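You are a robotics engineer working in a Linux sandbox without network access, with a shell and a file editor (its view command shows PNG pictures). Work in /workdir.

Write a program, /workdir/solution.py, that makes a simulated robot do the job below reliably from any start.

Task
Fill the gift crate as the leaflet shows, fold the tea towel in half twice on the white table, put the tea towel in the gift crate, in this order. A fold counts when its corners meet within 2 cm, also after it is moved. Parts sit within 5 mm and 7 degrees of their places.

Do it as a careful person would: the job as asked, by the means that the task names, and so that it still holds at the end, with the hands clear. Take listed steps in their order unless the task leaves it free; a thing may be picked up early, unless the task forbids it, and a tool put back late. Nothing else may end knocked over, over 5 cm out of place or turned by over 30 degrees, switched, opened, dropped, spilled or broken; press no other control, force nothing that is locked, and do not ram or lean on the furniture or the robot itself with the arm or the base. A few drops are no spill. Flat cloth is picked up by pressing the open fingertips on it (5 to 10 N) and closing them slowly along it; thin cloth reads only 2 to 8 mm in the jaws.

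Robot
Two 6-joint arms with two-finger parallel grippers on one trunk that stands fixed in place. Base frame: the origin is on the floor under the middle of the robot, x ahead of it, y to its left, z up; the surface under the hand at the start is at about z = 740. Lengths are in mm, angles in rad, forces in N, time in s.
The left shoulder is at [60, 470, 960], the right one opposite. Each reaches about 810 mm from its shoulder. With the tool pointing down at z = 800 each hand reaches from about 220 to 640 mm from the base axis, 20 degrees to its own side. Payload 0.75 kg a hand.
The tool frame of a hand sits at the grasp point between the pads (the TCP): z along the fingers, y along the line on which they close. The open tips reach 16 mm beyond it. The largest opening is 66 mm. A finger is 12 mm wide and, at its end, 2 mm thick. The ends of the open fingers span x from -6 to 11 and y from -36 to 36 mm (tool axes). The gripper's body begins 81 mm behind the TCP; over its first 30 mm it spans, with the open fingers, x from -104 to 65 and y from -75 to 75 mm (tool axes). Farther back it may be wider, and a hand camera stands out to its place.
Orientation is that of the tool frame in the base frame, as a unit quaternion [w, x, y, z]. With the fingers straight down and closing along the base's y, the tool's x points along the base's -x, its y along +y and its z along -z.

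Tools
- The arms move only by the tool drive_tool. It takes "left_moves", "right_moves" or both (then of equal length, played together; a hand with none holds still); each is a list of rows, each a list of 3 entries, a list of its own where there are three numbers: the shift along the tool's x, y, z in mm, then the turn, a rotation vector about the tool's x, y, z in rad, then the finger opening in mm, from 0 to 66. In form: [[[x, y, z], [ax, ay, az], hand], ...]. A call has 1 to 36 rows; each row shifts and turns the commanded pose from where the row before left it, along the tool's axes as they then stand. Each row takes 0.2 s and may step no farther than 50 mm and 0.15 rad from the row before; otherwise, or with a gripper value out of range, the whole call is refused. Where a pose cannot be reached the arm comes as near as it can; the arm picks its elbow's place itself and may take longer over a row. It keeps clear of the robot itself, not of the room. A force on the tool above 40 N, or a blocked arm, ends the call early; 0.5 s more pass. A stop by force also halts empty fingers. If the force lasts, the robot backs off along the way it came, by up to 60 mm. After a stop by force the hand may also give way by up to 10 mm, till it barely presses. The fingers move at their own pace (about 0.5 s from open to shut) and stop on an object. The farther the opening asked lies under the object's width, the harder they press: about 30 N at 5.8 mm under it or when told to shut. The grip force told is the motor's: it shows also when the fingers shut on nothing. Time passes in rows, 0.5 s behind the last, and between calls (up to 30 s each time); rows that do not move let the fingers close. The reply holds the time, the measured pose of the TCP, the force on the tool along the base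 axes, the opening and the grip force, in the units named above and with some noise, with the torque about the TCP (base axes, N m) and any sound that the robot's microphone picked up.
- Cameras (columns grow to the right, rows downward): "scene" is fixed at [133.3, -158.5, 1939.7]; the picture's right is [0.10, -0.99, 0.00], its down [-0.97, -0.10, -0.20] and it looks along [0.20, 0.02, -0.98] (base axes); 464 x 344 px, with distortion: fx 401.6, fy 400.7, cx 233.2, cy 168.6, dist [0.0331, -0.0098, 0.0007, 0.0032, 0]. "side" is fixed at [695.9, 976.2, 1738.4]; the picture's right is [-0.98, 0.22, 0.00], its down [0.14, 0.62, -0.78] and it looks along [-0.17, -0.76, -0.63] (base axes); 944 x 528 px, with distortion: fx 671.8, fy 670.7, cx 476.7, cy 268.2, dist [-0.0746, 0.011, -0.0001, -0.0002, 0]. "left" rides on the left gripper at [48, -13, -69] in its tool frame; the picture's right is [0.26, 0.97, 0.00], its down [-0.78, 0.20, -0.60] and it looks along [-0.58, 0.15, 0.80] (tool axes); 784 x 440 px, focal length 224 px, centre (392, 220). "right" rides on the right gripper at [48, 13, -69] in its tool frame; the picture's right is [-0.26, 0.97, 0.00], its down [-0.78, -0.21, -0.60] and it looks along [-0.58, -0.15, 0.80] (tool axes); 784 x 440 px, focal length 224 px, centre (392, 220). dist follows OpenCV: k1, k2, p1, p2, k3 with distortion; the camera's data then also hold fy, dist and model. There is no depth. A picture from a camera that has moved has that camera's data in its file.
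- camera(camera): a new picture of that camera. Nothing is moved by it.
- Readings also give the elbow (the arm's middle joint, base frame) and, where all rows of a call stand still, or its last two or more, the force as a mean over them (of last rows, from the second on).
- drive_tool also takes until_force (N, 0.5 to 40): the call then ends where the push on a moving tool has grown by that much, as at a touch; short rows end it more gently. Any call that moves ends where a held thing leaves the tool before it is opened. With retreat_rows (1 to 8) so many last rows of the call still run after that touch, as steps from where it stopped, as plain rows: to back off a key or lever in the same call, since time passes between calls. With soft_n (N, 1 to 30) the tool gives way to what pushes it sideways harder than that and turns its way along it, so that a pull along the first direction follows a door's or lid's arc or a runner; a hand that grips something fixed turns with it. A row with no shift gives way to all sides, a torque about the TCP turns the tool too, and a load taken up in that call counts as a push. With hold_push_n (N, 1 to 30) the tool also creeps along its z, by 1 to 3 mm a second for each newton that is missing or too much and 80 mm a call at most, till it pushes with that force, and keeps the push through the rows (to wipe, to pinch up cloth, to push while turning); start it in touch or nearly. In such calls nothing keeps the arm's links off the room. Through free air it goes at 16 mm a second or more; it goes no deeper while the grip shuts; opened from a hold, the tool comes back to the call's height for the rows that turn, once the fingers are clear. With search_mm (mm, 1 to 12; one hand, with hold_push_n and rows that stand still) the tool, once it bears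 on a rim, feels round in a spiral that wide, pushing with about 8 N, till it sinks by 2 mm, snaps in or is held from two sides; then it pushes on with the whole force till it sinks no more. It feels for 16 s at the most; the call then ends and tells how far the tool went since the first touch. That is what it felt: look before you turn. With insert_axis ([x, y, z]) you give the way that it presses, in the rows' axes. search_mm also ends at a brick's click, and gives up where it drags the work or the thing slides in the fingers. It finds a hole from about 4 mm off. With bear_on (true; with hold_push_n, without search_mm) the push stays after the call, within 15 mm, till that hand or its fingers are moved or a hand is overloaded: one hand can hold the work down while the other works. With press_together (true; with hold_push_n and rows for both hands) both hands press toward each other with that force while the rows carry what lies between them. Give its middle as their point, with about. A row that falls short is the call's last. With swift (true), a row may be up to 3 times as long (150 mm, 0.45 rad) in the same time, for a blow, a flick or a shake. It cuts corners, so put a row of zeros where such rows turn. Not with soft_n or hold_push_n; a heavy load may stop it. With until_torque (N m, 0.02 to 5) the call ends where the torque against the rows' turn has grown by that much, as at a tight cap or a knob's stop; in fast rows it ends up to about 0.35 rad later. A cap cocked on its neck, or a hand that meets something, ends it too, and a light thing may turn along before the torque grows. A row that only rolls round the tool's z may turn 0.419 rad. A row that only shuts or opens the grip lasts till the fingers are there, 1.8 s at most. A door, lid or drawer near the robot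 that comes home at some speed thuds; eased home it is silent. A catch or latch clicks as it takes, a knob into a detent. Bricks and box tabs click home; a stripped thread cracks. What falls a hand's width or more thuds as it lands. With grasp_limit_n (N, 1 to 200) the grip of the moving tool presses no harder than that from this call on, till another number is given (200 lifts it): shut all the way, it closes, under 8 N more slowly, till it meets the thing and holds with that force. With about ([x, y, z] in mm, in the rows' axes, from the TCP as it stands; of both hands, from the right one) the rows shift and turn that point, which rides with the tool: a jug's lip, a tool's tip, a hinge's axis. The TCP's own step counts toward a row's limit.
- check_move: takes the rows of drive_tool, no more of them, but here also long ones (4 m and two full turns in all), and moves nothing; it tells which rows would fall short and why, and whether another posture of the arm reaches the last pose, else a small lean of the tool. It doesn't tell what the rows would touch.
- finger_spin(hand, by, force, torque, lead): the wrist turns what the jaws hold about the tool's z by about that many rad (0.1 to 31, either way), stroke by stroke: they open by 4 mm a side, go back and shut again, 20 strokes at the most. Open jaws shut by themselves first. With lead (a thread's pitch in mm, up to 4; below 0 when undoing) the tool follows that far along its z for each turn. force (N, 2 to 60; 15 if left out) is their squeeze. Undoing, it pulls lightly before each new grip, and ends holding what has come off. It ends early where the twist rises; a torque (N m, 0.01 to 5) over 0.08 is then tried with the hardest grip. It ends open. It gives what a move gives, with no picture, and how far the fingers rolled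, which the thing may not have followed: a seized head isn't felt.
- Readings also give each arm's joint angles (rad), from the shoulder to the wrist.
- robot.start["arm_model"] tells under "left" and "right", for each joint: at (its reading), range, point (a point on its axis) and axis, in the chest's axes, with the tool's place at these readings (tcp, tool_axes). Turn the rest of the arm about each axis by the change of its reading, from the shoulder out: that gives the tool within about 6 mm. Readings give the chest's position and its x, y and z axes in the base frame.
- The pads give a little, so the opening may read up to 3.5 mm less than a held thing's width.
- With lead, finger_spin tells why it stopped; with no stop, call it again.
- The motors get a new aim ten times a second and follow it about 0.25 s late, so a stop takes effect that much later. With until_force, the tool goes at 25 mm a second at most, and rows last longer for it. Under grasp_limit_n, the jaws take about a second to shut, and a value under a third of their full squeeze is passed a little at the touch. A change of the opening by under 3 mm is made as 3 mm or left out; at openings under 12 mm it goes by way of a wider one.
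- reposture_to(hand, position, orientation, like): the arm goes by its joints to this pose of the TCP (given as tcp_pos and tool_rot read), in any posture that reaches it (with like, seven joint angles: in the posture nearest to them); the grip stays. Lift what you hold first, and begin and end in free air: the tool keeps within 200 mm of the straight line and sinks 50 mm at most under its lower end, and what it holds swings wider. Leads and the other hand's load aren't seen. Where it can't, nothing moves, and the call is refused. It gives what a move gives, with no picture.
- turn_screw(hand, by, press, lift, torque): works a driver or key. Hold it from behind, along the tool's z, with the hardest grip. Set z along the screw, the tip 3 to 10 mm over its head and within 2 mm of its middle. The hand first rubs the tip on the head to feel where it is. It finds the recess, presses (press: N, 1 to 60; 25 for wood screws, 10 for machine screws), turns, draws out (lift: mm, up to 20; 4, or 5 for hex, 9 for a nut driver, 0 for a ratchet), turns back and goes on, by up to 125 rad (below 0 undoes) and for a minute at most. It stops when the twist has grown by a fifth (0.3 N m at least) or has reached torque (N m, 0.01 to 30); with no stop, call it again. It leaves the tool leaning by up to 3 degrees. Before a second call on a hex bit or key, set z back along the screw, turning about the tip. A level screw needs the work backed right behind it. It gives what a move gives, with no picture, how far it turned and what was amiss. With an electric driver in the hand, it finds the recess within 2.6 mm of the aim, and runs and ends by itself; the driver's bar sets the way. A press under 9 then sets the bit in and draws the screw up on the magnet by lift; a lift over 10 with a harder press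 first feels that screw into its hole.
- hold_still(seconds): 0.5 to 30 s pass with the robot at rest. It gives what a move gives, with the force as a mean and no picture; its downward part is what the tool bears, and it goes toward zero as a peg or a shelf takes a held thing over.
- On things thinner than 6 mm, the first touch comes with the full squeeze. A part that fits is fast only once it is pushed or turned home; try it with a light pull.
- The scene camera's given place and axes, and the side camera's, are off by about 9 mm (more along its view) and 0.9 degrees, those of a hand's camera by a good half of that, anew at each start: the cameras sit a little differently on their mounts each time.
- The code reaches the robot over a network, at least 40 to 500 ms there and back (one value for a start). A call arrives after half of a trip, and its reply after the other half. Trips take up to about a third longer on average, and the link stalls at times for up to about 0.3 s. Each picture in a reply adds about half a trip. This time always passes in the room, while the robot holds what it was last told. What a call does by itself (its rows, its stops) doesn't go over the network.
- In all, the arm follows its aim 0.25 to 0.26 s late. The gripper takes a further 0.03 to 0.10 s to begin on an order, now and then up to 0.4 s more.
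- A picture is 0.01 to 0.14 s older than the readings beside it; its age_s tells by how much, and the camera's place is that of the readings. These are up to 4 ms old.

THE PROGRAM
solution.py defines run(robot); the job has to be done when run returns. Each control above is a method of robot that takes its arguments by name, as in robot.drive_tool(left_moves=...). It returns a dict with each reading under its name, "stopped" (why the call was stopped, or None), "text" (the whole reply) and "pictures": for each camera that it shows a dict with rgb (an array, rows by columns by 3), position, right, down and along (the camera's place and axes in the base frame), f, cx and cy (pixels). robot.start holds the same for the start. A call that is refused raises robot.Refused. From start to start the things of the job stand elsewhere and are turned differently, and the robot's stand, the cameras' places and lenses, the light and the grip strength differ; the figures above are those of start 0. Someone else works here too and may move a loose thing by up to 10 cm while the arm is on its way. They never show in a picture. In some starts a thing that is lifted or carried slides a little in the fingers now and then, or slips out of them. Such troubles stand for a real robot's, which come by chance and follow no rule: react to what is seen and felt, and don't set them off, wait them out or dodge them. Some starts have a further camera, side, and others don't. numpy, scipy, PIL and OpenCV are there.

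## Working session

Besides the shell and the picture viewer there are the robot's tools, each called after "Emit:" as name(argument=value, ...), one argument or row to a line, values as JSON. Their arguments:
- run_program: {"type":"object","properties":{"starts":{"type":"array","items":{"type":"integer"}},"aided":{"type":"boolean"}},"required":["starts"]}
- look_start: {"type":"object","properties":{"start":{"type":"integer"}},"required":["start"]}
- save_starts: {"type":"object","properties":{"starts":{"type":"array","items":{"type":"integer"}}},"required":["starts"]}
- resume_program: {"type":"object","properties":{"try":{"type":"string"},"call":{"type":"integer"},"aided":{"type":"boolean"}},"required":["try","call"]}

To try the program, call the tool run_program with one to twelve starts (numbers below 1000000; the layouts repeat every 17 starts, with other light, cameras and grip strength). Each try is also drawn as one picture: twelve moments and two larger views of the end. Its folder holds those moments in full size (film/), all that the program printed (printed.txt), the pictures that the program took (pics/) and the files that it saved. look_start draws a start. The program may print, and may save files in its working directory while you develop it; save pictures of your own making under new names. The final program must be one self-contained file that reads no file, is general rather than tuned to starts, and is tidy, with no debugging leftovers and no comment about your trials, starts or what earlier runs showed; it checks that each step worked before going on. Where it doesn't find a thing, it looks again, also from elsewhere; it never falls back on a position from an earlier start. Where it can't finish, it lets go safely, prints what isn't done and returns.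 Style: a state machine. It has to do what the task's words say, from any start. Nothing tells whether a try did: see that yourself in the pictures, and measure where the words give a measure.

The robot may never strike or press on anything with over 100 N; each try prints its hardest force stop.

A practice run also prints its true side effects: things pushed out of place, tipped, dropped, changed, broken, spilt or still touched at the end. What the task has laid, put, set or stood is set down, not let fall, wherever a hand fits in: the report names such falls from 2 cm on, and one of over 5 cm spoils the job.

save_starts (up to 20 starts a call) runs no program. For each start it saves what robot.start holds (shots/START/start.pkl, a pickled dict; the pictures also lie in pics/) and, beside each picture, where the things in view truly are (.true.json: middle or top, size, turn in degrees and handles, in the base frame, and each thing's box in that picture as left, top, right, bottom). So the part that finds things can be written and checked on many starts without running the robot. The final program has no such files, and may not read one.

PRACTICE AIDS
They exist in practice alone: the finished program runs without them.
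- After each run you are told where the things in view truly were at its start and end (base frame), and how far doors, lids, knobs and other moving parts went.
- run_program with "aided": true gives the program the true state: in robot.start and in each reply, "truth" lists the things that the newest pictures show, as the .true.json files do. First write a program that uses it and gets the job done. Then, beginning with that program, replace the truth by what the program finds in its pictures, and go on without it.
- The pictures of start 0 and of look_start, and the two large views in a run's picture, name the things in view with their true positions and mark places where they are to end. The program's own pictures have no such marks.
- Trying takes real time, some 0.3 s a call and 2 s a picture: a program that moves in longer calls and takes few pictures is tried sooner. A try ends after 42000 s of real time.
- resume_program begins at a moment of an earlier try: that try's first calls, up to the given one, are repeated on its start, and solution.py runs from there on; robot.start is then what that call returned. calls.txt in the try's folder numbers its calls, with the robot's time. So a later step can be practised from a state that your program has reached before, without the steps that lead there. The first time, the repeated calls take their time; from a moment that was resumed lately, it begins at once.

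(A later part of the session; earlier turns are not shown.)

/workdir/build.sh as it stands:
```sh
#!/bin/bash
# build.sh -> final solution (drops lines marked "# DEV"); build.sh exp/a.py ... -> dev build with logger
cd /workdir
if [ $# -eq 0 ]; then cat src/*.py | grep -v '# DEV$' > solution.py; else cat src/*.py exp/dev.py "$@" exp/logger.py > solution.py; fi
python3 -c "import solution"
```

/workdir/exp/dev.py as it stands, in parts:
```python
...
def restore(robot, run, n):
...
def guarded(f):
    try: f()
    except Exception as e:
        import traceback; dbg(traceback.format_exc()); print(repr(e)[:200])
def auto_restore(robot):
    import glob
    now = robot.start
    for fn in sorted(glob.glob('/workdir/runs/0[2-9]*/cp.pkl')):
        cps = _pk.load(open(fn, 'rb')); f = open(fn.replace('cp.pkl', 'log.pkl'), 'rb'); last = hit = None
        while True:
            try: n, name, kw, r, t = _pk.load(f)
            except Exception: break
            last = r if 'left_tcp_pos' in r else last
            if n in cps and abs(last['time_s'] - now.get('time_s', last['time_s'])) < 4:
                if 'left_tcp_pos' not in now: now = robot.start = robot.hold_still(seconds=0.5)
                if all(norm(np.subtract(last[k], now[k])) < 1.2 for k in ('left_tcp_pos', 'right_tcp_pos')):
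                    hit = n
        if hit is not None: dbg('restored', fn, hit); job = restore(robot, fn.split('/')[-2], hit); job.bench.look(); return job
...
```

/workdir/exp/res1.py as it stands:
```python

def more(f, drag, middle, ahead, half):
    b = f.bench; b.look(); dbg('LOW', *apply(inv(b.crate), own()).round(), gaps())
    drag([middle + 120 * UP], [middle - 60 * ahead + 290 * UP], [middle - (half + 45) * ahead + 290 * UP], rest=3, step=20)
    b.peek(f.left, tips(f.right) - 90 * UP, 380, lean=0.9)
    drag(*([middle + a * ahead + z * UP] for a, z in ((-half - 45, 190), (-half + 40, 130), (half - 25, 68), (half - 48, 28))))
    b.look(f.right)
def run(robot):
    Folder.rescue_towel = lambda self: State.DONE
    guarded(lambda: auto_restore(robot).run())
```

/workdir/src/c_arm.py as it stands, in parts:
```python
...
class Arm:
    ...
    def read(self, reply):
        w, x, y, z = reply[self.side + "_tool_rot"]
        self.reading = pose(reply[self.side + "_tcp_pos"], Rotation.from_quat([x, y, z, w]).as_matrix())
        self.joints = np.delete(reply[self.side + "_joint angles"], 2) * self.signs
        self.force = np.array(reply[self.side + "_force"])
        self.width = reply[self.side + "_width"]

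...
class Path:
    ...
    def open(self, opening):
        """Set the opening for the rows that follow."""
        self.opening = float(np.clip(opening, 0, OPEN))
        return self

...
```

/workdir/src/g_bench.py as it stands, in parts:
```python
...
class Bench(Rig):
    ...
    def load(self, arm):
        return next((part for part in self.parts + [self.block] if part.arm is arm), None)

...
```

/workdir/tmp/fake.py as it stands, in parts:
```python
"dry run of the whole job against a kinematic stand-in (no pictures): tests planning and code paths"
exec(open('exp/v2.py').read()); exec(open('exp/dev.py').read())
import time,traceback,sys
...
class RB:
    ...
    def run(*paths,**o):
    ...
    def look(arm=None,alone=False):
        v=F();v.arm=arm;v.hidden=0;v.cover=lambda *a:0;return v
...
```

```bash
cd /workdir && cat src/i_towel.py
```

```text
# --------------------------------------------------------------------------
# The tea towel. It is lifted by its corners so that its own weight straightens it.
# --------------------------------------------------------------------------

TOWEL_WIDTH, TOWEL_LENGTH = 300.0, 400.0
DIAGONAL = math.hypot(TOWEL_WIDTH, TOWEL_LENGTH)
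NIP = vec(8, 0, 16.5)  # where the fingertips hold cloth, in the tool frame
AJAR = 36.0  # the usual opening before a pinch
CLOTH = 1.1  # the least opening that cloth gives

Corner = collections.namedtuple("Corner", "tip inward blunt", defaults=[0.0])
# The fingers meet at `point`. One of them may stand there from the start, while the other begins
# in the direction `away` from it, and `drop` lower: on the bare table, to push several layers up.
Pinch = collections.namedtuple("Pinch", "point yaws opening away drop", defaults=[vec(0, 0, 0), 0.0])
# Pinches of the left and the right hand, given along the two edges of a corner.
FLAT_PINCHES = Pinch(vec(21, 45, 0), [0], AJAR, -EY), Pinch(vec(45, 21, 0), [math.pi / 2], AJAR, -EX)
DOUBLE_PINCHES = Pinch(vec(28, 30, 0), [0], 41, -EY, 2.6), Pinch(vec(30, 28, 0), [-math.pi / 2], 41, -EX, 2.6)


def tips(arm):
    return apply(arm.pose, NIP)


def tips_at(point, R):
    return pose(point - R @ NIP, R)


def opened(T, pinch, opening):
    """The pose of a hand at an opening, if its fingers meet at T."""
    away, point = np.sign(T[:3, 1] @ pinch.away) * T[:3, 1], apply(T, NIP)
    roll = rot(pinch.drop / max(opening, 18) * np.cross(UP, away))
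    return tips_at(point + roll @ away * max(opening, 4) / 2, roll @ T[:3, :3])


def at_corner(corner, pinch):
    yaw = heading(corner.inward) - math.pi / 4
    return pinch._replace(point=apply(level(corner.tip, yaw), pinch.point), yaws=np.add(pinch.yaws, yaw),
                          away=rot(yaw * UP) @ pinch.away)


def crossing(lines):
    """The point nearest to some lines, each given by two points, and how far the farthest passes from it."""
    across = [np.eye(3) - np.outer(unit(b - a), unit(b - a)) for a, b in lines]
    point = np.linalg.lstsq(sum(across), sum(M @ a for M, (a, _) in zip(across, lines)), rcond=None)[0]
    return point, max(norm(M @ (point - a)) for M, (a, _) in zip(across, lines))


def corner_of(points, outward):
    """The corner of a patch that lies farthest in a direction: the tightest right angle around it."""
    tip = points[(points @ outward).argmax()]
    close = points[np.linalg.norm(points - tip, axis=1) < 60] - tip
    wedges = []
    for angle in heading(-close.mean(0)) + np.linspace(-0.5, 0.5, 41):
        normals = np.array([toward(angle - math.pi / 4), toward(angle + math.pi / 4)])
        apex = (close @ normals.T).max(0) @ normals
        wedges.append((norm(apex) + 5 * norm(toward(angle) + unit(close.mean(0))), apex, -toward(angle)))
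    _, apex, inward = cheapest(wedges)
    return Corner(at_height(tip + apex * min(1, 6 / (norm(apex) + 1e-6)), TABLE), inward, norm(apex))


def squared(left, right):
    """The two corners of an edge, each pointing as that edge demands."""
    along = unit(left.tip - right.tip)
    return [corner._replace(inward=unit(np.cross(along, UP) - side * along)) for corner, side in ((left, 1), (right, -1))]


def lie_flat(corners, width):
    """Whether the corners of an edge are sharp and as far apart as they should be."""
    return abs(norm(corners[0].tip - corners[1].tip) - width) < 22 and max(corner.blunt for corner in corners) < 19


def glide(paths, goals, step):
    """Extend paths in step with each other: the fingertips go straight while the wrists turn evenly."""
    rows = math.ceil(max(norm(gap(path.end, goals[path.arm]) * (1, 1, 1, 150, 150, 150)) for path in paths) / step + 0.01)
    return [path.glide(goals[path.arm], NIP, rows) for path in paths]


class Hands:
    """The two hands as they deal with cloth."""

    def __init__(self, bench):
        self.bench = bench
        self.left, self.right = bench.arms
        self.yaws = {}  # for each hand that holds the towel, how it is turned

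    def hold_poses(self, arm, point, yaw, before, steady=None):
        """(cost, pose) for the ways to hold the fingertips at a point, if need be with a `steady` lean."""
        way = heading(point - arm.shoulder)
        for lean, to, turn in itertools.product(np.arange(0, 1.45, 0.12), (way, way - 0.5, way + 0.5, yaw), (0, -0.4, 0.4)):
            T = tips_at(point, downward(yaw + turn, lean, to))
            tilt = abs(lean - 0.35) if steady is None else 8 * norm(T[:3, 2] - downward(yaw, steady)[:, 2])
            yield arm.strain(T) + tilt + 5 * abs(turn) + 2 * norm(gap(before, T)[3:]), T

    def pinch_poses(self, arm, pinch):
        """(cost, pose) for the ways to have the fingertips meet on the table, best at one of the pinch's yaws."""
        for yaw, turn, lean in itertools.product(pinch.yaws, np.arange(-3, 4) * 0.2, np.arange(0.12, 1, 0.12)):
            T = tips_at(at_height(pinch.point, TABLE + 2 + pinch.drop / 2 + 3 * math.sin(lean)), downward(yaw + turn, lean))
            above = shifted(opened(T, pinch, pinch.opening), 50 * UP)
            yield arm.strain(T) + arm.strain(above) / 3 + abs(lean - 0.4) + pinch.drop * lean + 8 * turn ** 2, T

    def choose(self, offers, before=None):
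        """One pose from each arm's offers: the cheapest that keep clear of the room and of the other hand.

        The hands also keep clear of each other on their way from the poses `before`.
        """
        shape = hand(AJAR)
        obstacles = [(ROOM, pose(-20 * UP)), (STAND, pose())] + self.bench.things()
        obstacles += [(shape, arm.pose) for arm in self.bench.arms if arm not in offers]
        ranked = [sorted((option for option in offer if option[0] < math.inf), key=lambda option: option[0])
                  for offer in offers.values()]
        clear = [itertools.islice((option for option in options if clearance(shape, option[1], obstacles, 13) > 12), 40)
                 for options in ranked]

        def apart(poses, share=0.0):
            first, *others = [nudged(T, share * gap(T, earlier)) for T, earlier in zip(poses, before or poses)]
            return clearance(shape, first, [(shape, T) for T in others])
        for choice in sorted(itertools.product(*clear), key=lambda choice: sum(cost for cost, _ in choice)):
            poses = [T for _, T in choice]
            if apart(poses) > 24 and min(apart(poses, 0.35), apart(poses, 0.65)) > 12:
                return dict(zip(offers, poses))
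        raise Trouble("the hands cannot get there")

    def play(self, *paths):
        """Cloth that shifts in the fingers may stop a call, so go on for as long as they still feel it."""
        for _ in range(8):
            stopped = self.bench.run(*paths)
            if any(arm.width < CLOTH for arm in self.yaws):
                raise Trouble("it has left the fingers")
            if not stopped:
                return
            if "left the tool" not in stopped:
                break
        raise Trouble(stopped)

    def draw(self, *stops, step=28.0, rest=0, steady=None):
        """Take the hands that hold the towel through stops, each a point for every such hand, the left first."""
        paths = [Path(arm) for arm in self.bench.arms if arm in self.yaws]
        for points in stops:
            begins = [apply(path.end, NIP) for path in paths]
            turns = [wrap(self.yaws[path.arm] + path.arm.outward * 0.7) - wrap(tool_yaw(path.end) + path.arm.outward * 0.7)
                     for path in paths]
            legs = math.ceil(max(*map(norm, np.subtract(points, begins) / 150), *map(abs, turns)) + 0.01)
            for left in np.linspace(1, 0, legs + 1)[1:]:
                offers = {path.arm: self.hold_poses(path.arm, point + left * (begin - point),
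                                                    self.yaws[path.arm] - left * turn, path.end, steady)
                          for path, point, begin, turn in zip(paths, points, begins, turns)}
                glide(paths, self.choose(offers, [path.end for path in paths]), step)
        self.play(*(path.wait(rest) for path in paths))
        dbg('  drew', [path.arm.width for path in paths], *[tips(path.arm).round() for path in paths], '|', *own())  # DEV

    def aim(self, pinches):
        """For each arm, the pose at which its fingers meet in a pinch."""
        goals = self.choose({arm: self.pinch_poses(arm, pinch) for arm, pinch in pinches.items()})
        dbg('  aim', *[(arm.side, apply(T, NIP).round(), round(tool_yaw(T) / DEG), round(math.acos(-T[2, 2]) / DEG)) for arm, T in goals.items()])  # DEV
        return goals

    def hover(self, poses):
        self.play(*glide([Path(arm) for arm in poses], {arm: shifted(T, 18 * UP) for arm, T in poses.items()}, 16))

    def press_on(self, steps, depth):
        """Press the fingertips on the cloth, take each arm slowly through its (pose, opening) steps, and lift."""
        self.hover({arm: stops[0][0] for arm, stops in steps.items()})
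        self.bench.settle(*steps, tries=1)
        self.yaws = {arm: yaw for arm, yaw in self.yaws.items() if arm not in steps}
        paths = []
        for arm, ((first, _), *later) in steps.items():
            # A soft arm pushes straight down when it is sent down and back.
            push = depth * (0.57 * unit(at_height(arm.shoulder - first[:3, 3], 0)) - UP)
            paths.append(Path(arm).line(first, 5).by(push, 5))
            for i, (T, opening) in enumerate(later, 1):
                paths[-1].open(opening).add(shifted(T, push - 0.1 * i * UP))
        film(self, paths)  # DEV
        with contextlib.suppress(Trouble):  # thick cloth may push back too hard
            self.play(*paths)
        self.play(*(Path(path.arm).open(path.opening).wait(1) for path in paths if abs(path.arm.width - path.opening) > 12))
        dbg('  pressed', *[(arm.width, (tips(arm) - apply(s[-1][0], NIP)).round(), round(arm.force[2])) for arm, s in steps.items()], *own())  # DEV
        self.play(*(Path(arm).line(stops[-1][0], 10).by(30 * UP, 10) for arm, stops in steps.items()))

    def pinch(self, pinches, depth=7.0):
        """Pinch the cloth up. The hands that catch it are noted in `yaws`."""
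        goals = self.aim(pinches)
        steps = {arm: [(opened(goals[arm], pinch, opening), opening) for opening in (*np.arange(pinch.opening, 13, -4), 0)]
                 for arm, pinch in pinches.items()}
        for arm, ((T, opening), *_) in reversed(steps.items()):
            self.bench.go(arm, shifted(T, 55 * UP), opening)
        self.press_on(steps, depth)
        self.yaws.update({arm: tool_yaw(T) for arm, T in goals.items() if arm.width > CLOTH})
        [self.bench.look(arm) for arm in goals]; dbg('  lifted', [arm.width for arm in goals], *own())  # DEV

    def unpinch(self, pinches):
        """Set the cloth down and open the fingers under pressure, which smooths the pinches out."""
        goals = self.aim(pinches)
        self.press_on({arm: [(opened(goals[arm], pinch._replace(drop=0), opening), opening)
                             for opening in (0, *np.arange(14, pinch.opening + 7, 5))] for arm, pinch in pinches.items()}, 3.0)
        self.play(*(Path(arm).line(backed(arm.goal, 50), 25) for arm in goals))
        [self.bench.look(arm) for arm in goals]; dbg('FOLDED', *own(), gaps())  # DEV

    def release(self, *arms):
        self.yaws = {arm: yaw for arm, yaw in self.yaws.items() if arm not in arms}
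        away = {arm: unit(UP - 2 * arm.goal[:3, 2]) for arm in arms}
        self.play(*(Path(arm).open(AJAR).wait(1).by(24 * away[arm], 8).by(45 * away[arm], 25) for arm in arms))

    def stretch(self, most):
        """Move the hands apart until the cloth holds them back, or are `most` apart. Gives the length between them."""
        def apart(poses):
            return apply(poses[0], NIP) - apply(poses[1], NIP)
        lags = []
        while True:
            told = apart([arm.goal for arm in self.bench.arms])
            span = norm(apart([arm.pose for arm in self.bench.arms]))
            lags.append(norm(told) - span)
            if norm(told) > most - 5 or lags[-1] > min(lags) + 10:
                dbg('  stretch', span, np.round(lags), self.left.force, self.right.force, *own())  # DEV
                return span
            more = min(22, most - norm(told)) / 2
            self.play(*(Path(arm).by(arm.outward * more * unit(told)) for arm in self.bench.arms))

    def facing(self, arm, point, distance, aside, lean):
        """A pose with the fingertips some way before a point in the air, about `aside` from the arm's own way."""
        offers = []
        for turn, more in itertools.product((0, -0.2, 0.2, -0.4, 0.4), (0, -0.15, 0.15, -0.3, 0.3)):
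            way = heading(point - arm.shoulder) - arm.outward * aside + turn
            T = tips_at(point - distance * toward(way), downward(way, lean + more))
            offers.append((arm.strain(T) + 5 * abs(turn) + 5 * abs(more), T))
        return self.choose({arm: offers})[arm]

    def lowest_in(self, arm, guess):
        """The eye of a hand's camera, and the point beside a guess in whose line the towel's lowest corner hangs."""
        view = self.bench.look(arm)
        rows, columns = np.nonzero(self.bench.towel_pixels(view))
        points = view.on_plane(np.c_[columns, rows], guess, at_height(guess - view.eye, 0))
        points = points[np.linalg.norm((points - guess)[:, :2], axis=1) < 150]
        if len(points) < 100:
            raise Trouble("it does not hang from the hand")
        return view.eye, points[np.linalg.norm(points - points[points[:, 2].argmin()], axis=1) < 32].mean(0)

    def catch(self, holder, taker):
        """Take the lowest corner of the hanging towel, found from three sides. Tells whether that worked."""
        bench, sights = self.bench, []
        point = at_height(tips(holder), TABLE + 170)
        for distance, rise, aside, lean in ((170, -20, 0, 0.8), (120, -50, -0.55, 0.8), (120, -50, 0.55, 0.8), (60, -8, 0.55, 1.2)):
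            bench.go(taker, self.facing(taker, point + rise * UP, distance, aside, lean), OPEN)
            sights.append(self.lowest_in(taker, point))
            point, miss = crossing(sights[-3:]) if len(sights) > 1 else (sights[0][1], 0)
            if norm((point - tips(holder))[:2]) > 150 or point[2] < TABLE + 60:
                return False
        dbg('  lowest', point.round(), miss, 'true', (min(own(), key=lambda c: c[2]) - point).round())  # DEV
        T = backed(tips_at(point, taker.goal[:3, :3]), -12)
        if miss > 15 or taker.strain(T) == math.inf:
            return False
        self.play(Path(taker).line(T, 15))
        bench.settle(taker, within=3, tries=1)
        self.play(Path(taker).open(0).wait(1))
        bench.look(taker); dbg('  caught', taker.width, *own())  # DEV
        if taker.width < CLOTH:
            self.play(Path(taker).open(OPEN).line(backed(T, 80), 30))
            return False
        self.yaws[taker] = tool_yaw(T)
        return True
< truncated lines 262-288 >
    def corner_in(self, view, expected, reach=110.0):
        """The corner that a view shows near an expected one, and whether all around its tip is in sight."""
        points = self.bench.towel_points(view, near(pose(expected.tip), reach + 12), 1.0)
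        if len(points) < 300:
            return expected, False
        found = corner_of(points, -expected.inward)
        around = found.tip + [6 * toward(angle) for angle in range(6)]
        clear = view.shows(around).all() and abs(found.tip - expected.tip).max() < reach
        blur = 1.3 * norm(found.tip - view.eye) / view.focal[0]
        found = found._replace(tip=found.tip + blur * found.inward)
        dbg('  corner', view.arm and view.arm.side, clear, found.tip[:2].round(), round(heading(found.inward) / DEG), round(found.blunt), 'true', (min(own(), key=lambda c: norm(c - found.tip)) - found.tip).round())  # DEV
        return found, clear

    def find_corner(self, arm, corner, reach=110.0):
        """Look closely for the corner that is expected to lie like this one."""
        seen = corner
        for distance in (200, 300, 220):
            view = self.bench.peek(arm, seen.tip, distance, lean=0.2)
            seen, clear = self.corner_in(view, Corner(seen.tip, corner.inward), reach)
            if clear:
                return seen
        raise Trouble("a corner is not to be seen")

    def make_room(self):
        """Choose where to fold, and move the empty block off that place."""
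        bench = self.bench
        x = bench.edges[0] + 40
        fixed, loose = (ndimage.distance_transform_edt(bench.free_space(things)[FLOOR[:, 0, 0] > x - 35] > 0) * CELL
                        for things in (bench.things(bench.block), [(BLOCK, bench.block.pose)]))

        def margin(room, y):
            return room[:round(270 / CELL), abs(FLOOR[0, :, 1] - y) < TOWEL_WIDTH / 2].min()

        def cost(y):
            stretch = norm(self.right.shoulder[:2] - (x + TOWEL_LENGTH / 2, y - TOWEL_WIDTH / 2))
            return (abs(y - 100) / 150 + 4 * ramp(stretch, 640, 720) ** 2
                    + 6 * ramp(margin(fixed, y), 70, 10) ** 2 + 2 * ramp(margin(loose, y), 60, 25))
        y = min(range(70, 260, 10), key=cost)
        self.site = vec(x, y, TABLE)
        dbg('site', self.site, margin(fixed, y), margin(loose, y))  # DEV
        return State.MOVE_BLOCK if margin(loose, y) < 30 else State.LIFT_TOWEL

    def lift_towel(self):
        """Take the heap by the part that sticks out most."""
        bench = self.bench
        bench.park()
        middle = self.patch(bench.look()).mean(0)
        arm = self.left if middle[1] > 0 else self.right
        self.swaps, self.flips, self.pinches = 0, 0, {}
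        for attempt in range(4):
            points = self.patch(bench.peek(arm, middle - 30 * EX, 330, lean=0.05))
            middle = points.mean(0)
            room = at_floor(bench.free_space(bench.things()), points)
            end = points[np.argmax(np.linalg.norm(points - middle, axis=1) + 3 * np.minimum(room, 25)
                                   - 0.3 * np.linalg.norm(points - arm.shoulder, axis=1))]
            inward = unit(points[np.linalg.norm(points - end, axis=1) < 50].mean(0) - end)
            bench.heap = None
            self.pinch({arm: Pinch(end + (26 + 8 * attempt) * inward, range(6), 40 + 8 * attempt)}, 4 + 2 * attempt)
            if self.yaws:
                self.draw([at_height(middle, TABLE + 220)], step=35)
                return State.TAKE_DIAGONAL
        raise Trouble("the fingers do not catch it")

    def take_diagonal(self):
        """Let the towel hang from one hand and take its lowest corner with the other, until they hold a diagonal."""
        bench = self.bench
        (holder,) = self.yaws
        taker, x, y = bench.other(holder), 360 - self.site[0], 50 - self.site[1]
        self.swaps += 1
        for yaw in (1, 2.3, -0.3, 1.7, 0.4, 1) * (self.swaps < 6):
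            self.yaws[holder] = -holder.outward * yaw
            self.draw([self.site + (x, y, DIAGONAL + 95)], step=35, rest=3)
            if self.catch(holder, taker):
                break
        else:
            raise Trouble("the fingers do not catch it")
        self.draw(self.abreast(x, y, 330, min(norm(tips(holder) - tips(taker)) - 25, DIAGONAL - 95)), step=35)
        self.span = self.stretch(DIAGONAL - 55) - 15
        if self.span > TOWEL_LENGTH - 30 and (taker is self.right or self.swaps > 1):
            return State.TAKE_EDGE
        slope = self.span / 2.2 * unit((0, 1, -holder.outward))
        self.draw([self.site + (x, y, 280) + side * slope for side in (1, -1)], step=35)
        self.release(holder)
        bench.withdraw(holder, vec(0, 120 * holder.outward, 40), 40)
        return State.TAKE_DIAGONAL

    def lay(self, y, hanging):
        """Let the towel down in front of the table and draw it over the edge, so that its end trails flat.

        Gives a view from above."""
        gap_x = max(-110, 180 - self.site[0])
        far = self.farthest(0.8 * hanging, y)
        height = hanging * (math.sqrt(0.02 + 1.35 * (1 - far / hanging)) - 0.14)
        for x, z, step, rest in ((0, 45, 32, 0), (gap_x, 40, 14, 4), (gap_x, -45, 20, 0)):
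            left, right = self.abreast(x, y, hanging + z)
            left[0] = max(left[0], 180 + 90 * ramp(left[1], 300, 400))  # clear of its own shoulder
            self.draw([left, right], step=step, rest=rest)
        self.draw(self.abreast(20, y, height), self.abreast(far, y, height), step=22)
        for _ in range(3):
            view = self.bench.look()
            lack = self.site[0] - np.percentile(self.patch(view)[:, 0], 0.2)
            dbg('  laid', far, height, lack)  # DEV
            if lack < 20 or height > hanging - 70:
                break
            height += min(lack, 45)
            self.draw(self.abreast(far, y, height), step=15)
        return view

    def lay_end(self, y, width, hanging):
        """Lay the lower end of the hanging towel down, and find its corners. Tells whether they lie flat."""
        view = self.lay(y, hanging)
        x = np.percentile(self.patch(view)[:, 0], 3) - self.site[0]
        seen = [self.corner_in(view, corner) for corner in squared(*(Corner(tip, EX) for tip in self.abreast(x, y, 0, width)))]
        (left, left_clear), (right, right_clear) = seen
        if left_clear and not right_clear:
            right = Corner(left.tip + width * toward(heading(left.inward) - math.pi / 4), EX)
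        elif right_clear and not left_clear:
            left = Corner(right.tip + width * toward(heading(right.inward) + math.pi / 4), EX)
        self.corners = squared(left, right)
        return lie_flat(self.corners, width)

    def take_edge(self):
        """Held along its diagonal, the towel trails its other two corners over the table. Pinch the right one."""
        y = self.span / 2 - 130
        points = self.patch(self.lay(y, TOWEL_WIDTH * TOWEL_LENGTH / DIAGONAL))
        inward = unit((1, 0.4, 0))
        peak = Corner(points[(points @ inward).argmin()], inward)
        self.draw([vec(tips(self.left)[0], self.site[1] + 175, TABLE + 45), tips(self.right)])
        self.release(self.left)
        for extra in (0, 6, 12):
            peak = self.find_corner(self.left, Corner(peak.tip, inward), 60)
            yaws = heading(peak.inward) + vec(-135, -45, 45, 135) * DEG
            self.pinch({self.left: Pinch(peak.tip + (33 + extra) * peak.inward, yaws, 34 + extra)})
            if self.left in self.yaws:
                break
        else:
            raise Trouble("the fingers do not catch it")
        self.yaws = {self.left: max(-1.6, self.yaws[self.left] - 0.8), self.right: 0.9}
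        self.draw([at_height(tips(arm), TABLE + 200) for arm in self.bench.arms], self.abreast(100, 0, TOWEL_LENGTH - 10, 205))
        self.span = self.stretch(TOWEL_WIDTH - 30) - 10
        return State.SPREAD

    def spread(self):
        """Lay the towel's lower end down. Unless all four corners are fit for the fold, take it by that end next."""
        if self.lay_end(0, TOWEL_WIDTH, TOWEL_LENGTH - 35) and self.pinches:
            return State.FIRST_FOLD
        far = self.farthest(240, 0)
        self.draw(self.abreast(far, 0, 70), self.abreast(far - 35, 0, 22))
        self.release(*self.bench.arms)
        self.flips += 1
        if self.flips > 4 or abs(norm(self.corners[0].tip - self.corners[1].tip) - TOWEL_WIDTH + 30) > 70:
            raise Trouble("it does not lie flat")
        return State.TAKE_END

    def take_corners(self, corners, pinches):
        """Pinch the two corners of an edge, with a wider bite where that fails, and note how they are held."""
        for extra in (0, 3, 6):
            todo = {}
            for arm, corner, pinch in zip(self.bench.arms, corners, pinches):
                if arm not in self.yaws:
                    self.pinches[arm] = pinch._replace(point=pinch.point + extra * (vec(1, 1, 0) - pinch.away), opening=pinch.opening + extra)
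                    todo[arm] = at_corner(self.find_corner(arm, corner, 60) if extra else corner, self.pinches[arm])
            self.pinch(todo)
            for arm in todo.keys() & self.yaws.keys():
                self.pinches[arm] = self.pinches[arm]._replace(yaws=self.pinches[arm].yaws + (self.yaws[arm] - todo[arm].yaws))
            if len(self.yaws) == 2:
                self.span = norm(tips(self.left) - tips(self.right))
                return
        raise Trouble("the fingers do not catch it")

    def meeting(self, corners, short=0.0):
        """The pinches that put the held corners on these, or `short` of them."""
        shift = short * unit(corners[0].inward + corners[1].inward)
        return {arm: at_corner(corner._replace(tip=corner.tip + shift), self.pinches[arm])
                for arm, corner in zip(self.bench.arms, corners)}

    def take_end(self):
        corners = squared(*map(self.find_corner, self.bench.arms, self.corners))
        self.take_corners(corners, FLAT_PINCHES)
        if not lie_flat(corners, TOWEL_WIDTH):
            self.pinches = {}
        self.draw(self.abreast(90, 0, 250), self.abreast(80, 0, TOWEL_LENGTH), step=32)
        return State.SPREAD

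    def fold(self, width, length):
        """Bring the held corners onto those that lie, and check the size of what is left."""
        bench, hanging = self.bench, length / 2
        middle = (self.corners[0].tip + self.corners[1].tip) / 2 - self.site
        self.draw(self.abreast(self.farthest(middle[0] + 0.9 * hanging, middle[1]), middle[1], 0.6 * hanging),
                  self.abreast(middle[0] + 90, middle[1], 55), step=18)
        self.hover(self.aim(self.meeting(self.corners, 18)))
        seen = [self.corner_in(bench.look(arm), corner, 22) for arm, corner in zip(bench.arms, self.corners)]
        self.corners = squared(*(close if clear else rough for (close, clear), rough in zip(seen, self.corners)))
        self.unpinch(self.meeting(self.corners))
        bench.park()
        sides = sorted(cv2.minAreaRect(self.patch(bench.look())[:, :2].astype(np.float32))[1])
        dbg('  sides', sides)  # DEV
        if abs(np.subtract(sides, (hanging + 5, width + 5))).max() > 28:
            raise Trouble("the fold is not even")

    def first_fold(self):
        self.fold(TOWEL_WIDTH, TOWEL_LENGTH)
        return State.TURN_TOWEL

    def turn_towel(self):
        """Lift the folded towel by its right end, and give it a quarter turn in the air."""
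        left, right = self.corners
        spine = Corner(right.tip + unit(left.inward + right.inward) * TOWEL_LENGTH / 2, -left.inward)
        right, spine = ends = squared(*(self.find_corner(self.right, corner) for corner in (right, spine)))
        self.take_corners(ends, DOUBLE_PINCHES)
        middle = (right.tip + spine.tip) / 2 + (0, 110, TOWEL_WIDTH + 25)
        half = (tips(self.left) - tips(self.right)) * (0.5, 0.5, 0)
        for turn in (0, *[(math.pi / 2 - heading(half) % (2 * math.pi)) / 3] * 3):
            self.yaws, half = {arm: yaw + turn for arm, yaw in self.yaws.items()}, rot(turn * UP) @ half
            self.draw([middle + half, middle - half])
        [self.bench.look(arm) for arm in self.bench.arms]; side_view()  # DEV
        return State.SECOND_FOLD

    def second_fold(self):
        y = max(-55, 20 - self.site[1])
        for _ in range(2):
            if self.lay_end(y, TOWEL_LENGTH / 2 - 6, TOWEL_WIDTH - 30):
                break
        self.fold(TOWEL_LENGTH / 2, TOWEL_WIDTH)
        return State.STOW

    def stow(self):
        """Take the folded towel by its closed side, and draw it flat over the rim into the crate."""
        bench, arm = self.bench, self.right
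        away = unit(self.corners[1].tip - self.corners[0].tip)
        side = self.corners[1].tip + TOWEL_WIDTH / 4 * np.cross(UP, away)
        for bite in (30, 35, 40):
            points = self.patch(bench.peek(arm, side, 220, lean=0.1)) - side
            side = side + np.percentile(points[abs(points @ np.cross(UP, away)) < 20] @ away, 99.5) * away
            self.pinch({arm: Pinch(side - bite * away, [heading(away) + math.pi / 2], bite + 12, away, 4.5)})
            if self.yaws:
                break
        else:
            raise Trouble("the fingers do not catch it")
        middle = apply(bench.crate, (0, (Crate.SLOT - 3 - Crate.INNER) / 2, 0))
        turn = max(range(4), key=lambda k: (bench.crate @ QUARTERS[k])[:3, 0] @ (middle - side))
        ahead, half = (bench.crate @ QUARTERS[turn])[:3, 0], (Crate.INNER, (Crate.INNER + Crate.SLOT - 3) / 2)[turn % 2]
        rim, top = (half + 70, 63) if turn == 3 else (half + 8, Crate.RIM)
        drag = functools.partial(self.draw, step=14, steady=math.acos(-arm.goal[2, 2]))
        self.yaws[arm] += heading(ahead) - heading(away)
        drag([middle - (rim + 25) * ahead + (top + 32) * UP])
        bench.peek(self.left, tips(arm) - 50 * UP, 380, lean=0.9)  # DEV
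        drag([middle - (half - 40) * ahead + (top + 32) * UP], [middle + (half - 25) * ahead + 68 * UP])
        bench.look(); bench.look(arm)  # DEV
        drag([middle + (half - 48) * ahead + 28 * UP])
        bench.look(arm); more(self, drag, middle, ahead, half)  # DEV
        self.release(arm)
        bench.peek(arm, apply(bench.crate, (0, -30, 0)), 260); dbg('STOWED', *apply(inv(bench.crate), own()).round(), gaps())  # DEV
        return State.INSPECT

    def rescue_towel(self):
        """Put down what the hands still hold, and begin anew."""
        self.yaws = {arm: yaw for arm, yaw in self.yaws.items() if arm.width > CLOTH}
        for arm in self.bench.arms:
            if arm not in self.yaws:
                self.release(arm)
                self.bench.move(self.bench.aside(arm))
        if self.yaws:
            apart = 140 if len(self.yaws) > 1 else 1
            self.draw(*(self.abreast(x, -30, z, apart)[:len(self.yaws)] for x, z in ((170, 400), (150, 250), (40, 45))))
            self.release(*self.yaws)
        return State.LIFT_TOWEL
```

```bash
cd /workdir && sed -n 260,290p src/i_towel.py && cat src/j_job.py && cat exp/logger.py && cat d.sh ed.py show.py
```

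```text
        self.yaws[taker] = tool_yaw(T)
        return True


class Folder(Hands):
    def __init__(self, bench):
        super().__init__(bench)
        self.site = None  # the middle of the line on which the corners are to lie, along the table's near edge
        self.swaps = self.flips = 0  # how often the towel has gone from hand to hand, and from end to end
        self.span = None  # the length of cloth between the hands
        self.corners = None  # the two near corners of the towel where it lies, the left first
        self.pinches = {}  # for each hand that has pinched a flat corner, how

    def abreast(self, x, y, height, apart=None):
        return [self.site + (x, y + side * (apart or self.span) / 2, height) for side in (1, -1)]

    def farthest(self, x, y):
        """How far, up to x, both hands can go beyond the site."""
        x = min(x, 580 - self.site[0])
        while max(norm((point - arm.shoulder)[:2]) for arm, point in zip(self.bench.arms, self.abreast(x, y, 0))) > 700:
            x -= 10
        return x

    def patch(self, view):
        points = self.bench.towel_points(view)
        if len(points) < 300:
            raise Trouble("the towel is not to be seen")
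        return points

    def corner_in(self, view, expected, reach=110.0):
        """The corner that a view shows near an expected one, and whether all around its tip is in sight."""


# --------------------------------------------------------------------------
# The state machine
# --------------------------------------------------------------------------

class Job:
    def __init__(self, robot):
        self.bench = Bench(robot)
        self.packer, self.folder = Packer(self.bench), Folder(self.bench)
        self.state = State.SURVEY
        self.mishaps = collections.Counter()
        self.block_place = None  # where the slotted block belongs while it stands aside
        self.stowed = False

    def steps(self):
        """For each state, its step and the state that follows a mishap in it."""
        packer, folder = self.packer, self.folder
        return {
            State.SURVEY: (packer.survey, State.SURVEY),
            State.NEXT_PART: (packer.next_part, State.RESCUE_PART),
            State.FIND_PART: (packer.find_part, State.RESCUE_PART),
            State.PICK: (packer.pick, State.RESCUE_PART),
            State.CARRY: (packer.carry, State.RESCUE_PART),
            State.HAND_OVER: (packer.hand_over, State.RESCUE_PART),
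            State.SET_ASIDE: (packer.set_aside, State.RESCUE_PART),
            State.PLACE: (packer.place, State.RESCUE_PART),
            State.CHECK_PART: (packer.check_part, State.RESCUE_PART),
            State.RESCUE_PART: (packer.rescue_part, State.RESCUE_PART),
            State.MAKE_ROOM: (folder.make_room, State.GIVE_UP),
            State.MOVE_BLOCK: (self.move_block, State.RESCUE_BLOCK),
            State.LIFT_TOWEL: (folder.lift_towel, State.RESCUE_TOWEL),
            State.TAKE_DIAGONAL: (folder.take_diagonal, State.RESCUE_TOWEL),
            State.TAKE_EDGE: (folder.take_edge, State.RESCUE_TOWEL),
            State.SPREAD: (folder.spread, State.RESCUE_TOWEL),
            State.TAKE_END: (folder.take_end, State.RESCUE_TOWEL),
            State.FIRST_FOLD: (folder.first_fold, State.RESCUE_TOWEL),
            State.TURN_TOWEL: (folder.turn_towel, State.RESCUE_TOWEL),
            State.SECOND_FOLD: (folder.second_fold, State.RESCUE_TOWEL),
            State.STOW: (folder.stow, State.RESCUE_TOWEL),
            State.RESCUE_TOWEL: (folder.rescue_towel, State.RESCUE_TOWEL),
            State.INSPECT: (self.inspect, State.RESCUE_TOWEL),
            State.RETURN_BLOCK: (self.return_block, State.RESCUE_BLOCK),
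            State.RESCUE_BLOCK: (self.rescue_block, State.RESCUE_BLOCK),
        }

    def shift_block(self, places):
        """Carry the block to the first of these places that the left hand can reach."""
        bench, block = self.bench, self.bench.block
        ways = self.packer.ways(bench.left, block, block.pose)
        for place in places:
            for _, grip, T in ways:
                aside = access(bench.left, block, place, grip, grip.wide, bench.obstacles(block))[1]
                if aside is not None:
                    dbg('block to', aside[:3, 3])  # DEV
                    self.packer.take(block, bench.left, grip, T)
                    self.packer.put_down(block, aside)
                    return

    def move_block(self):
        block = self.bench.block
        self.block_place = block.pose if self.block_place is None else self.block_place
        reserved = Solid(box((-40, -180, 0), (280, 190, 10)) + self.folder.site)
        self.shift_block(self.packer.free_places(block, pose(R=block.pose[:3, :3]), block.pose[:3, 3], reserved))
        return State.LIFT_TOWEL

    def return_block(self):
        if self.block_place is not None:
            self.shift_block([self.block_place])
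        self.bench.park()
        return State.DONE

    def rescue_block(self):
        bench, block = self.bench, self.bench.block
        if block.arm is not None and block.grip.fits(block.arm.width):
            self.packer.put_down(block, standing(block.arm.pose @ block.in_hand))
        self.packer.get_clear(block)
        block.pose = standing(bench.search(find_block, bench.left, block.last)[1].pose)
        return State.RETURN_BLOCK if self.stowed else State.MOVE_BLOCK

    def inspect(self):
        """See that the towel lies within the crate."""
        bench = self.bench
        bench.park()
        points = apply(inv(bench.crate), bench.towel_points(bench.look(), z=TABLE + 20))
        dbg('inspect', len(points), points.min(0), points.max(0), [seat_err(p) for p in bench.parts])  # DEV
        self.stowed = True
        return State.RETURN_BLOCK

    def give_up(self, reason):
        """Set down what the hands hold, and tell what is left to do."""
        bench, packer = self.bench, self.packer
        for part in filter(None, map(bench.load, bench.arms)):
            with contextlib.suppress(Trouble):
                packer.put_away(part)
        with contextlib.suppress(Trouble):
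            if self.folder.yaws:
                self.folder.rescue_towel()
            bench.park()
        undone = [f"the {part.name} is not in its place" for part in bench.parts if not part.packed]
        undone += ["the slotted block is not back in its place" if self.stowed else "the towel is not folded and in the crate"]
        print(f"Stopped, because {reason}. Not done: {'; '.join(undone)}.")

    def run(self):
        while self.state is not State.DONE:
            step, fallback = self.steps()[self.state]
            checkpoint(self)  # DEV
            try:
                self.state = step()
            except (Trouble, self.bench.robot.Refused) as trouble:
                dbg('TROUBLE', self.state.name, trouble); [self.bench.look(a) for a in (*self.bench.arms, None)]  # DEV
                self.mishaps[fallback, self.packer.part] += 1
                self.mishaps[fallback, self.packer.part] += 2 * (fallback is State.RESCUE_TOWEL)  # DEV
                if fallback is State.GIVE_UP or self.mishaps[fallback, self.packer.part] > 5:
                    self.give_up(f"in step {self.state.name} {trouble}")
                    return
                self.state = fallback
        print("The crate is filled, and the folded towel lies in it.")


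def run(robot):
    Job(robot).run()

import pickle as _pk, time as _time
np.set_printoptions(precision=2, suppress=True, linewidth=200)
class _Log:
    def __init__(s, robot):
        s._r = robot; s.start = robot.start; s.Refused = robot.Refused; s.n = 0
        s.f = open('log.pkl', 'wb'); s.t0 = _time.time(); s.truth = {}; s.now = 0
        import os; os.makedirs('im', exist_ok=True)
        s._put('start', {}, robot.start)
    def _put(s, name, kw, r):
        d = dict(r); d['pictures'] = {}
        s.now = r.get('time_s', s.now)
        for t in r.get('truth') or []: s.truth[t['name'] + ('_top' if 'top' in t else '')] = t
        for c, p in (r.get('pictures') or {}).items():
            fn = 'im/%03d_%s.png' % (s.n, c); cv2.imwrite(fn, np.ascontiguousarray(p['rgb'][..., ::-1]))
            d['pictures'][c] = dict(p, rgb=fn)
        _pk.dump((s.n, name, kw, d, _time.time() - s.t0), s.f); s.f.flush()
    def __getattr__(s, name):
        def call(**kw):
            r = getattr(s._r, name)(**kw); s.n += 1; s._put(name, kw, r); return r
        return call
_run = run
def run(robot):
    global LOG
    LOG = _Log(robot); print('began', _time.strftime('%H:%M:%S'))
    try: _run(LOG)
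    finally: print('ended', _time.strftime('%H:%M:%S'), 'real', round(_time.time() - LOG.t0), 'cpu', round(_time.process_time()), 'sim', LOG.now)
_dbg = None
def dbg(*a):
    global _dbg
    if _dbg is None: _dbg = open('dbg.txt', 'w')
    print('[%d %.0fs]' % (LOG.n, LOG.now), *[round(float(x), 2) if isinstance(x, (float, np.floating)) else x for x in a], file=_dbg, flush=True)
_views = []
_look = Rig.look
def _look2(self, arm=None, alone=False):
    v = _look(self, arm, alone); v.n = LOG.n
    _views.append((LOG.n, v.placed, v.owner, v.T.copy(), np.packbits(v.hidden > 0), None if arm is None else arm.pose)); return v
Rig.look = _look2
_run2 = run
def run(robot):
    try: _run2(robot)
    finally: _pk.dump({n: (pl(o.error), T, h, P) for n, pl, o, T, h, P in _views}, open('views.pkl', 'wb'))
#!/bin/bash
# d.sh RUN [grep -v pattern] : compact debug log
grep -v '^    \|^  File\|Traceback' /workdir/runs/$1/dbg.txt | sed 's/  */ /g; s/\[ /[/g; s/ \]/]/g; s/-0\. /0 /g; s/\. / /g; s/\.\]/]/g' | sed 's/np.float64//g; s/array//g; s/\.,//g' | grep -v "${2:-XXXX}"
def sub(f,a,b):
    f='/workdir/src/'+f+'.py' if '.' not in f else f
    s=open(f).read(); assert a in s,(f,a); open(f,'w').write(s.replace(a,b))
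def cut(f,a,b,new):
    "replace from a up to (not including) b; b=None: to the end"
    f='/workdir/src/'+f+'.py' if '.' not in f else f
    s=open(f).read(); i=s.index(a); j=s.index(b,i+1) if b else len(s); open(f,'w').write(s[:i]+new+s[j:])
"show.py run ncols scale pat1 pat2 ... : grid of logged pictures"
import sys;from lib0 import *
run,nc,k=sys.argv[1],int(sys.argv[2]),float(sys.argv[3]);ims=[]
for p in sys.argv[4:]:
    if '_start' in p: run=p;continue
    fs=sorted(glob.glob(f'runs/{run}/im/*.png'))
    a,_,c=p.partition(':');lo,_,hi=a.partition('-');hi=hi or lo
    for f in fs:
        n=f.split('/')[-1]
        if int(lo)<=int(n.split('_')[0])<=int(hi) and c in n:
            im=rd(f);im=np.clip(im*min(2,200/np.percentile(im,90)),0,255).astype(np.uint8);im=up(im,k*440/im.shape[0]);cv2.putText(im,n[:-4],(3,15),0,.5,(255,255,0),1);ims.append(im)
save('tmp/a.png',grid(ims,nc))
```

```bash
cd /workdir && python3 - <<'E'
import re
s=open('exp/dev.py').read()
s=s.replace("""        cps = _pk.load(open(fn, 'rb')); f = open""","""        try: cps = _pk.load(open(fn, 'rb'))
        except Exception: continue
        f = open""")
open('exp/dev.py','w').write(s)
s=open('exp/res1.py').read()
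s=s.replace("guarded(lambda: auto_restore(robot).run())","job = restore(robot, '022_start102', 339); job.bench.look(); guarded(job.run)")
open('exp/res1.py','w').write(s)
E
ls -la runs/*/cp.pkl | awk '{print $5,$9}' | tail -22; ./build.sh exp/res1.py; cat tmp/fake.py | head -80
```

```text
0 runs/020_start74/cp.pkl
0 runs/020_start91/cp.pkl
27149 runs/021_start23/cp.pkl
32555 runs/021_start40/cp.pkl
32699 runs/021_start57/cp.pkl
31657 runs/021_start6/cp.pkl
41436 runs/021_start74/cp.pkl
31945 runs/021_start91/cp.pkl
87990 runs/022_start102/cp.pkl
53114 runs/022_start103/cp.pkl
89224 runs/022_start104/cp.pkl
77187 runs/022_start105/cp.pkl
82634 runs/022_start106/cp.pkl
53240 runs/022_start107/cp.pkl
45206 runs/022_start108/cp.pkl
47432 runs/022_start109/cp.pkl
95262 runs/022_start110/cp.pkl
89171 runs/022_start111/cp.pkl
53845 runs/022_start113/cp.pkl
82160 runs/022_start117/cp.pkl
17956 runs/023_start102/cp.pkl
19746 runs/025_start102/cp.pkl
"dry run of the whole job against a kinematic stand-in (no pictures): tests planning and code paths"
exec(open('exp/v2.py').read()); exec(open('exp/dev.py').read())
import time,traceback,sys
LAY=pickle.load(open('tmp/lay.pkl','rb'));LF=pickle.load(open('tmp/leaf.pkl','rb'))
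LF[1]=dict(centre=(779,146,873),yaw=-90);LF[10]=dict(centre=(737,65,873),yaw=-87)
V='-v' in sys.argv
def dbg(*a):
    if a[0]=='TROUBLE': print('   ',[(x.name,x.lineno) for x in traceback.extract_tb(a[2].__traceback__)][1:4])
    if V or a[0] in ('TROUBLE','trail','site','set aside','block to','unreachable','HIT'): print('  ',*a)
def checkpoint(j): dbg('==',j.state.name)
gaps=seat_err=lambda *a:0
class F: pass
class RB:
    Refused=type("R",(Exception,),{})
    truth={}
    def camera(s,camera): pass
def go(s):
    global LOG,own
    LOG=r=RB();r.start,th=load(0);job=Job(r);b=job.bench;l=LAY[s];th=load(s)[1];r.truth={'tea towel':0};r.rows=0
    def run(*paths,**o):
        n=max((len(p.rows) for p in paths),default=0);r.rows+=n+4;worst=99
        for i in range(n):
            for p in paths:
                if not p.rows: continue
                a=p.arm;old=a.command;a.command,a.opening,a.aim,a.trim,a.play=p.rows[min(i,len(p.rows)-1)];a.joints=a.aim;a.reading=a.links(a.aim)[2]
                g=gap(old,a.command);assert norm(g[:3])<150 and norm(g[3:])<.45,g
                a.width=max(a.opening,r.w.get(a,2))
                c=clearance(hand(round(a.width)),a.pose,b.things(job.packer.part or b.block)+[(hand(round(b.other(a).width)),b.other(a).pose),(ROOM,pose(-12*UP))],5)
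                worst=min(worst,c)
                if c<0 and V: print('     hit',a.side,i,n,round(c),a.pose[:3,3].round(),[k for k,o in enumerate(b.things(job.packer.part or b.block)+[(hand(round(b.other(a).width)),b.other(a).pose)]) if clearance(hand(round(a.width)),a.pose,[o],5)<0])
        if worst<-3.5: dbg('HIT',job.state.name,round(worst),job.packer.part and job.packer.part.name)
    r.w={};b.run=run
    def look(arm=None,alone=False):
        v=F();v.arm=arm;v.hidden=0;v.cover=lambda *a:0;return v
    b.look=look;b.check_load=b.look_at_crate=lambda *a:None
    ci=job.packer.close_in
    def close_in(arm,part,grip,*a): r.w[arm]=grip.width;return ci(arm,part,grip,*a)
    job.packer.close_in=close_in;job.packer.sight=lambda arm,part,belief:belief
    def cp(*a): r.w={};return True
    job.packer.seated=cp
    b.marks[CRATE]=b.survey.landmark(l['C']);b.block.pose=l['B'];t=LF[s];b.fixtures={HOLDER:l['H'],LEAFLET:level(at_height(t['centre'],740),(t['yaw']+90)*DEG)@pose((-96,0,0))}
    t=th['white table_top']['top'];b.edges=(t[0]-310,t[1]+445);c=np.array(th['tea towel']['corners']);c[:,2]=740;b.heap=Solid(np.vstack([c,(c+c.mean(0))/2+55*UP]))
    for p in b.parts: p.pose=l['B']@IN_BLOCK if p.name=='divider' else l['H']@IN_HOLDER[p.name] if p.name in IN_HOLDER else l[p.name]
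    f=job.folder
    def patch(v):
        n=job.state.name;S=f.site
        if n=='LIFT_TOWEL': return np.vstack([c,c*.9+.1*c.mean(0)])
        if n=='TAKE_EDGE': return np.array([S+(5,35,0),S+(5,140,0)])
        if n=='SPREAD' or n=='SECOND_FOLD' and f.yaws: return np.array([S+(5,0,0),S+(5,100,0)])
        if n=='STOW': return np.array([k.tip+75*EX for k in f.corners])
        return np.array([k.tip+d*EX for k in f.corners for d in (0,200 if n=='FIRST_FOLD' else 150)])
    f.patch=patch;b.towel_points=lambda *a,**k:np.zeros((1,3))
    def own(): return np.zeros((1,3))
    f.corner_in=lambda v,e,r=0:(e,True)
    f.lowest_in=lambda a,g:((a.pose@a.seat)[:3,3],tips(b.other(a))+(30,-20,-(380+10*(s%8))))
    job.state=State.NEXT_PART
    if '-t' in sys.argv:
        for p in b.parts: p.packed=True
    b.park();t0=time.time()
    try: job.run()
    except Exception: print(traceback.format_exc(limit=-3))
    print(s,job.state.name,'sim',r.rows//5,'cpu',round(time.time()-t0),flush=True)
for s in [int(a) for a in sys.argv[1:] if a[0]!='-'] or range(17): go(s)
```

Emit:
resume_program(
  try="022_start102",
  call=339,
  aided=true,
)

```text
start 102: the program ran to its end; ended at 650 s after 21 calls; force stops 0; side effects: none; picture: runs/027_start102/film.png
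truly, at the start (base frame, mm): gift crate middle [435.0, -477.0, 760.0], turned 89.0 degrees; crate divider middle [405.0, 265.0, 767.0], turned -156.0 degrees; rhubarb sauce jar middle [480.0, -222.0, 768.0], turned 139.0 degrees; chia jam jar middle [489.0, -75.0, 768.0], turned 174.0 degrees; maple syrup jar middle [676.0, -356.0, 768.0], turned -68.0 degrees; chutney jar middle [568.0, -186.0, 768.0], turned 53.0 degrees; jam spoon middle [516.0, 164.0, 804.0], turned -68.0 degrees; syrup dipper middle [537.0, 112.0, 800.0], turned -68.0 degrees; tea towel middle [377.0, 31.0, 761.0], its own corners [[489.0, 39.0, 741.0], [388.0, 41.0, 741.0], [265.0, -34.0, 741.0], [336.0, 56.0, 791.0]], 18% lying open; white table top [530.0, -100.0, 740.0], turned 90.0 degrees; gift crate top [465.0, -477.0, 746.0], turned -91.0 degrees; slotted block middle [405.0, 265.0, 749.0], turned -66.0 degrees
truly, at the end (base frame, mm): gift crate middle [434.0, -483.0, 760.0], turned 90.0 degrees; crate divider middle [366.0, -484.0, 767.0], turned 90.0 degrees; rhubarb sauce jar middle [334.0, -550.0, 774.0], turned 112.0 degrees; chia jam jar middle [333.0, -496.0, 774.0], turned -5.0 degrees; maple syrup jar middle [335.0, -441.0, 774.0], turned 143.0 degrees; chutney jar middle [335.0, -385.0, 774.0], turned -21.0 degrees; jam spoon middle [347.0, -590.0, 798.0], turned 90.0 degrees; syrup dipper middle [318.0, -590.0, 795.0], turned -138.0 degrees; tea towel middle [343.0, 39.0, 742.0], its own corners [[233.0, -99.0, 741.0], [245.0, 191.0, 745.0], [265.0, 188.0, 746.0], [239.0, -99.0, 745.0]], 51% lying open; white table top [530.0, -100.0, 740.0], turned 90.0 degrees; gift crate top [464.0, -483.0, 746.0], turned -90.0 degrees; spoon holder middle [527.0, 139.0, 760.0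], turned -69.0 degrees; gift crate leaflet middle [739.0, -25.0, 873.0], turned -90.0 degrees; slotted block middle [405.0, 265.0, 749.0], turned -65.0 degrees; food mill leaflet middle [627.0, -100.0, 524.0], turned -90.0 degrees
truly, parts that move: light switch rocker turns from -7 (shut) to 7 (open) degrees: 7 at the start, 7 to 7 on the way, 7 at the end
began 04:57:40
The crate is filled, and the folded towel lies in it.
ended 05:00:01 real 141 cpu 3 sim 648.5
```

```bash
cd /workdir && ./d.sh 027_start102; python3 show.py 027_start102 3 0.9 1-30
```

```text
[1 624s] == FIRST_FOLD
[2 629s] drew [2.0, 1.4] [357 158 800] [357 -65 803] | [252 -100 741] [272 192 746] [346 176 782] [344 -81 783]
[2 629s] aim ('left', ([331 164 742]), -93, 7) ('right', ([311 -82 743]), 87, 14)
[4 630s] corner left True [272 190] -45 0 true [0 2 6]
[5 630s] corner right True [255 -102] 41 4 true [-3 2 1]
[5 630s] aim ('left', ([313 163 742]), -93, 7) ('right', ([292 -83 743]), 87, 14)
[6 632s] off [3 -2.9 4.4 -0.6 -0.5 0] [2.9 4.3 6.4 0.7 -0.7 0.3]
[8 637s] pressed (38.8, ([7 -1 2]), 4) (33.6, ([5 -0 1]), 1) [235 -98 741] [248 191 749] [269 188 746] [242 -93 744]
[12 640s] FOLDED [233 -99 741] [245 191 745] [265 188 746] [239 -99 745] [7, 20, 290, 288, 288, 290]
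[14 643s] sides [214.3614044189453, 301.58154296875]
[14 643s] == TURN_TOWEL
[16 646s] corner right True [236 -103] 41 5 true [-3 4 1]
[18 648s] corner right True [445 -113] 132 3 true [-206 14 5]
[18 648s] TROUBLE TURN_TOWEL the hands cannot get there
[21 648s] == RESCUE_TOWEL
```

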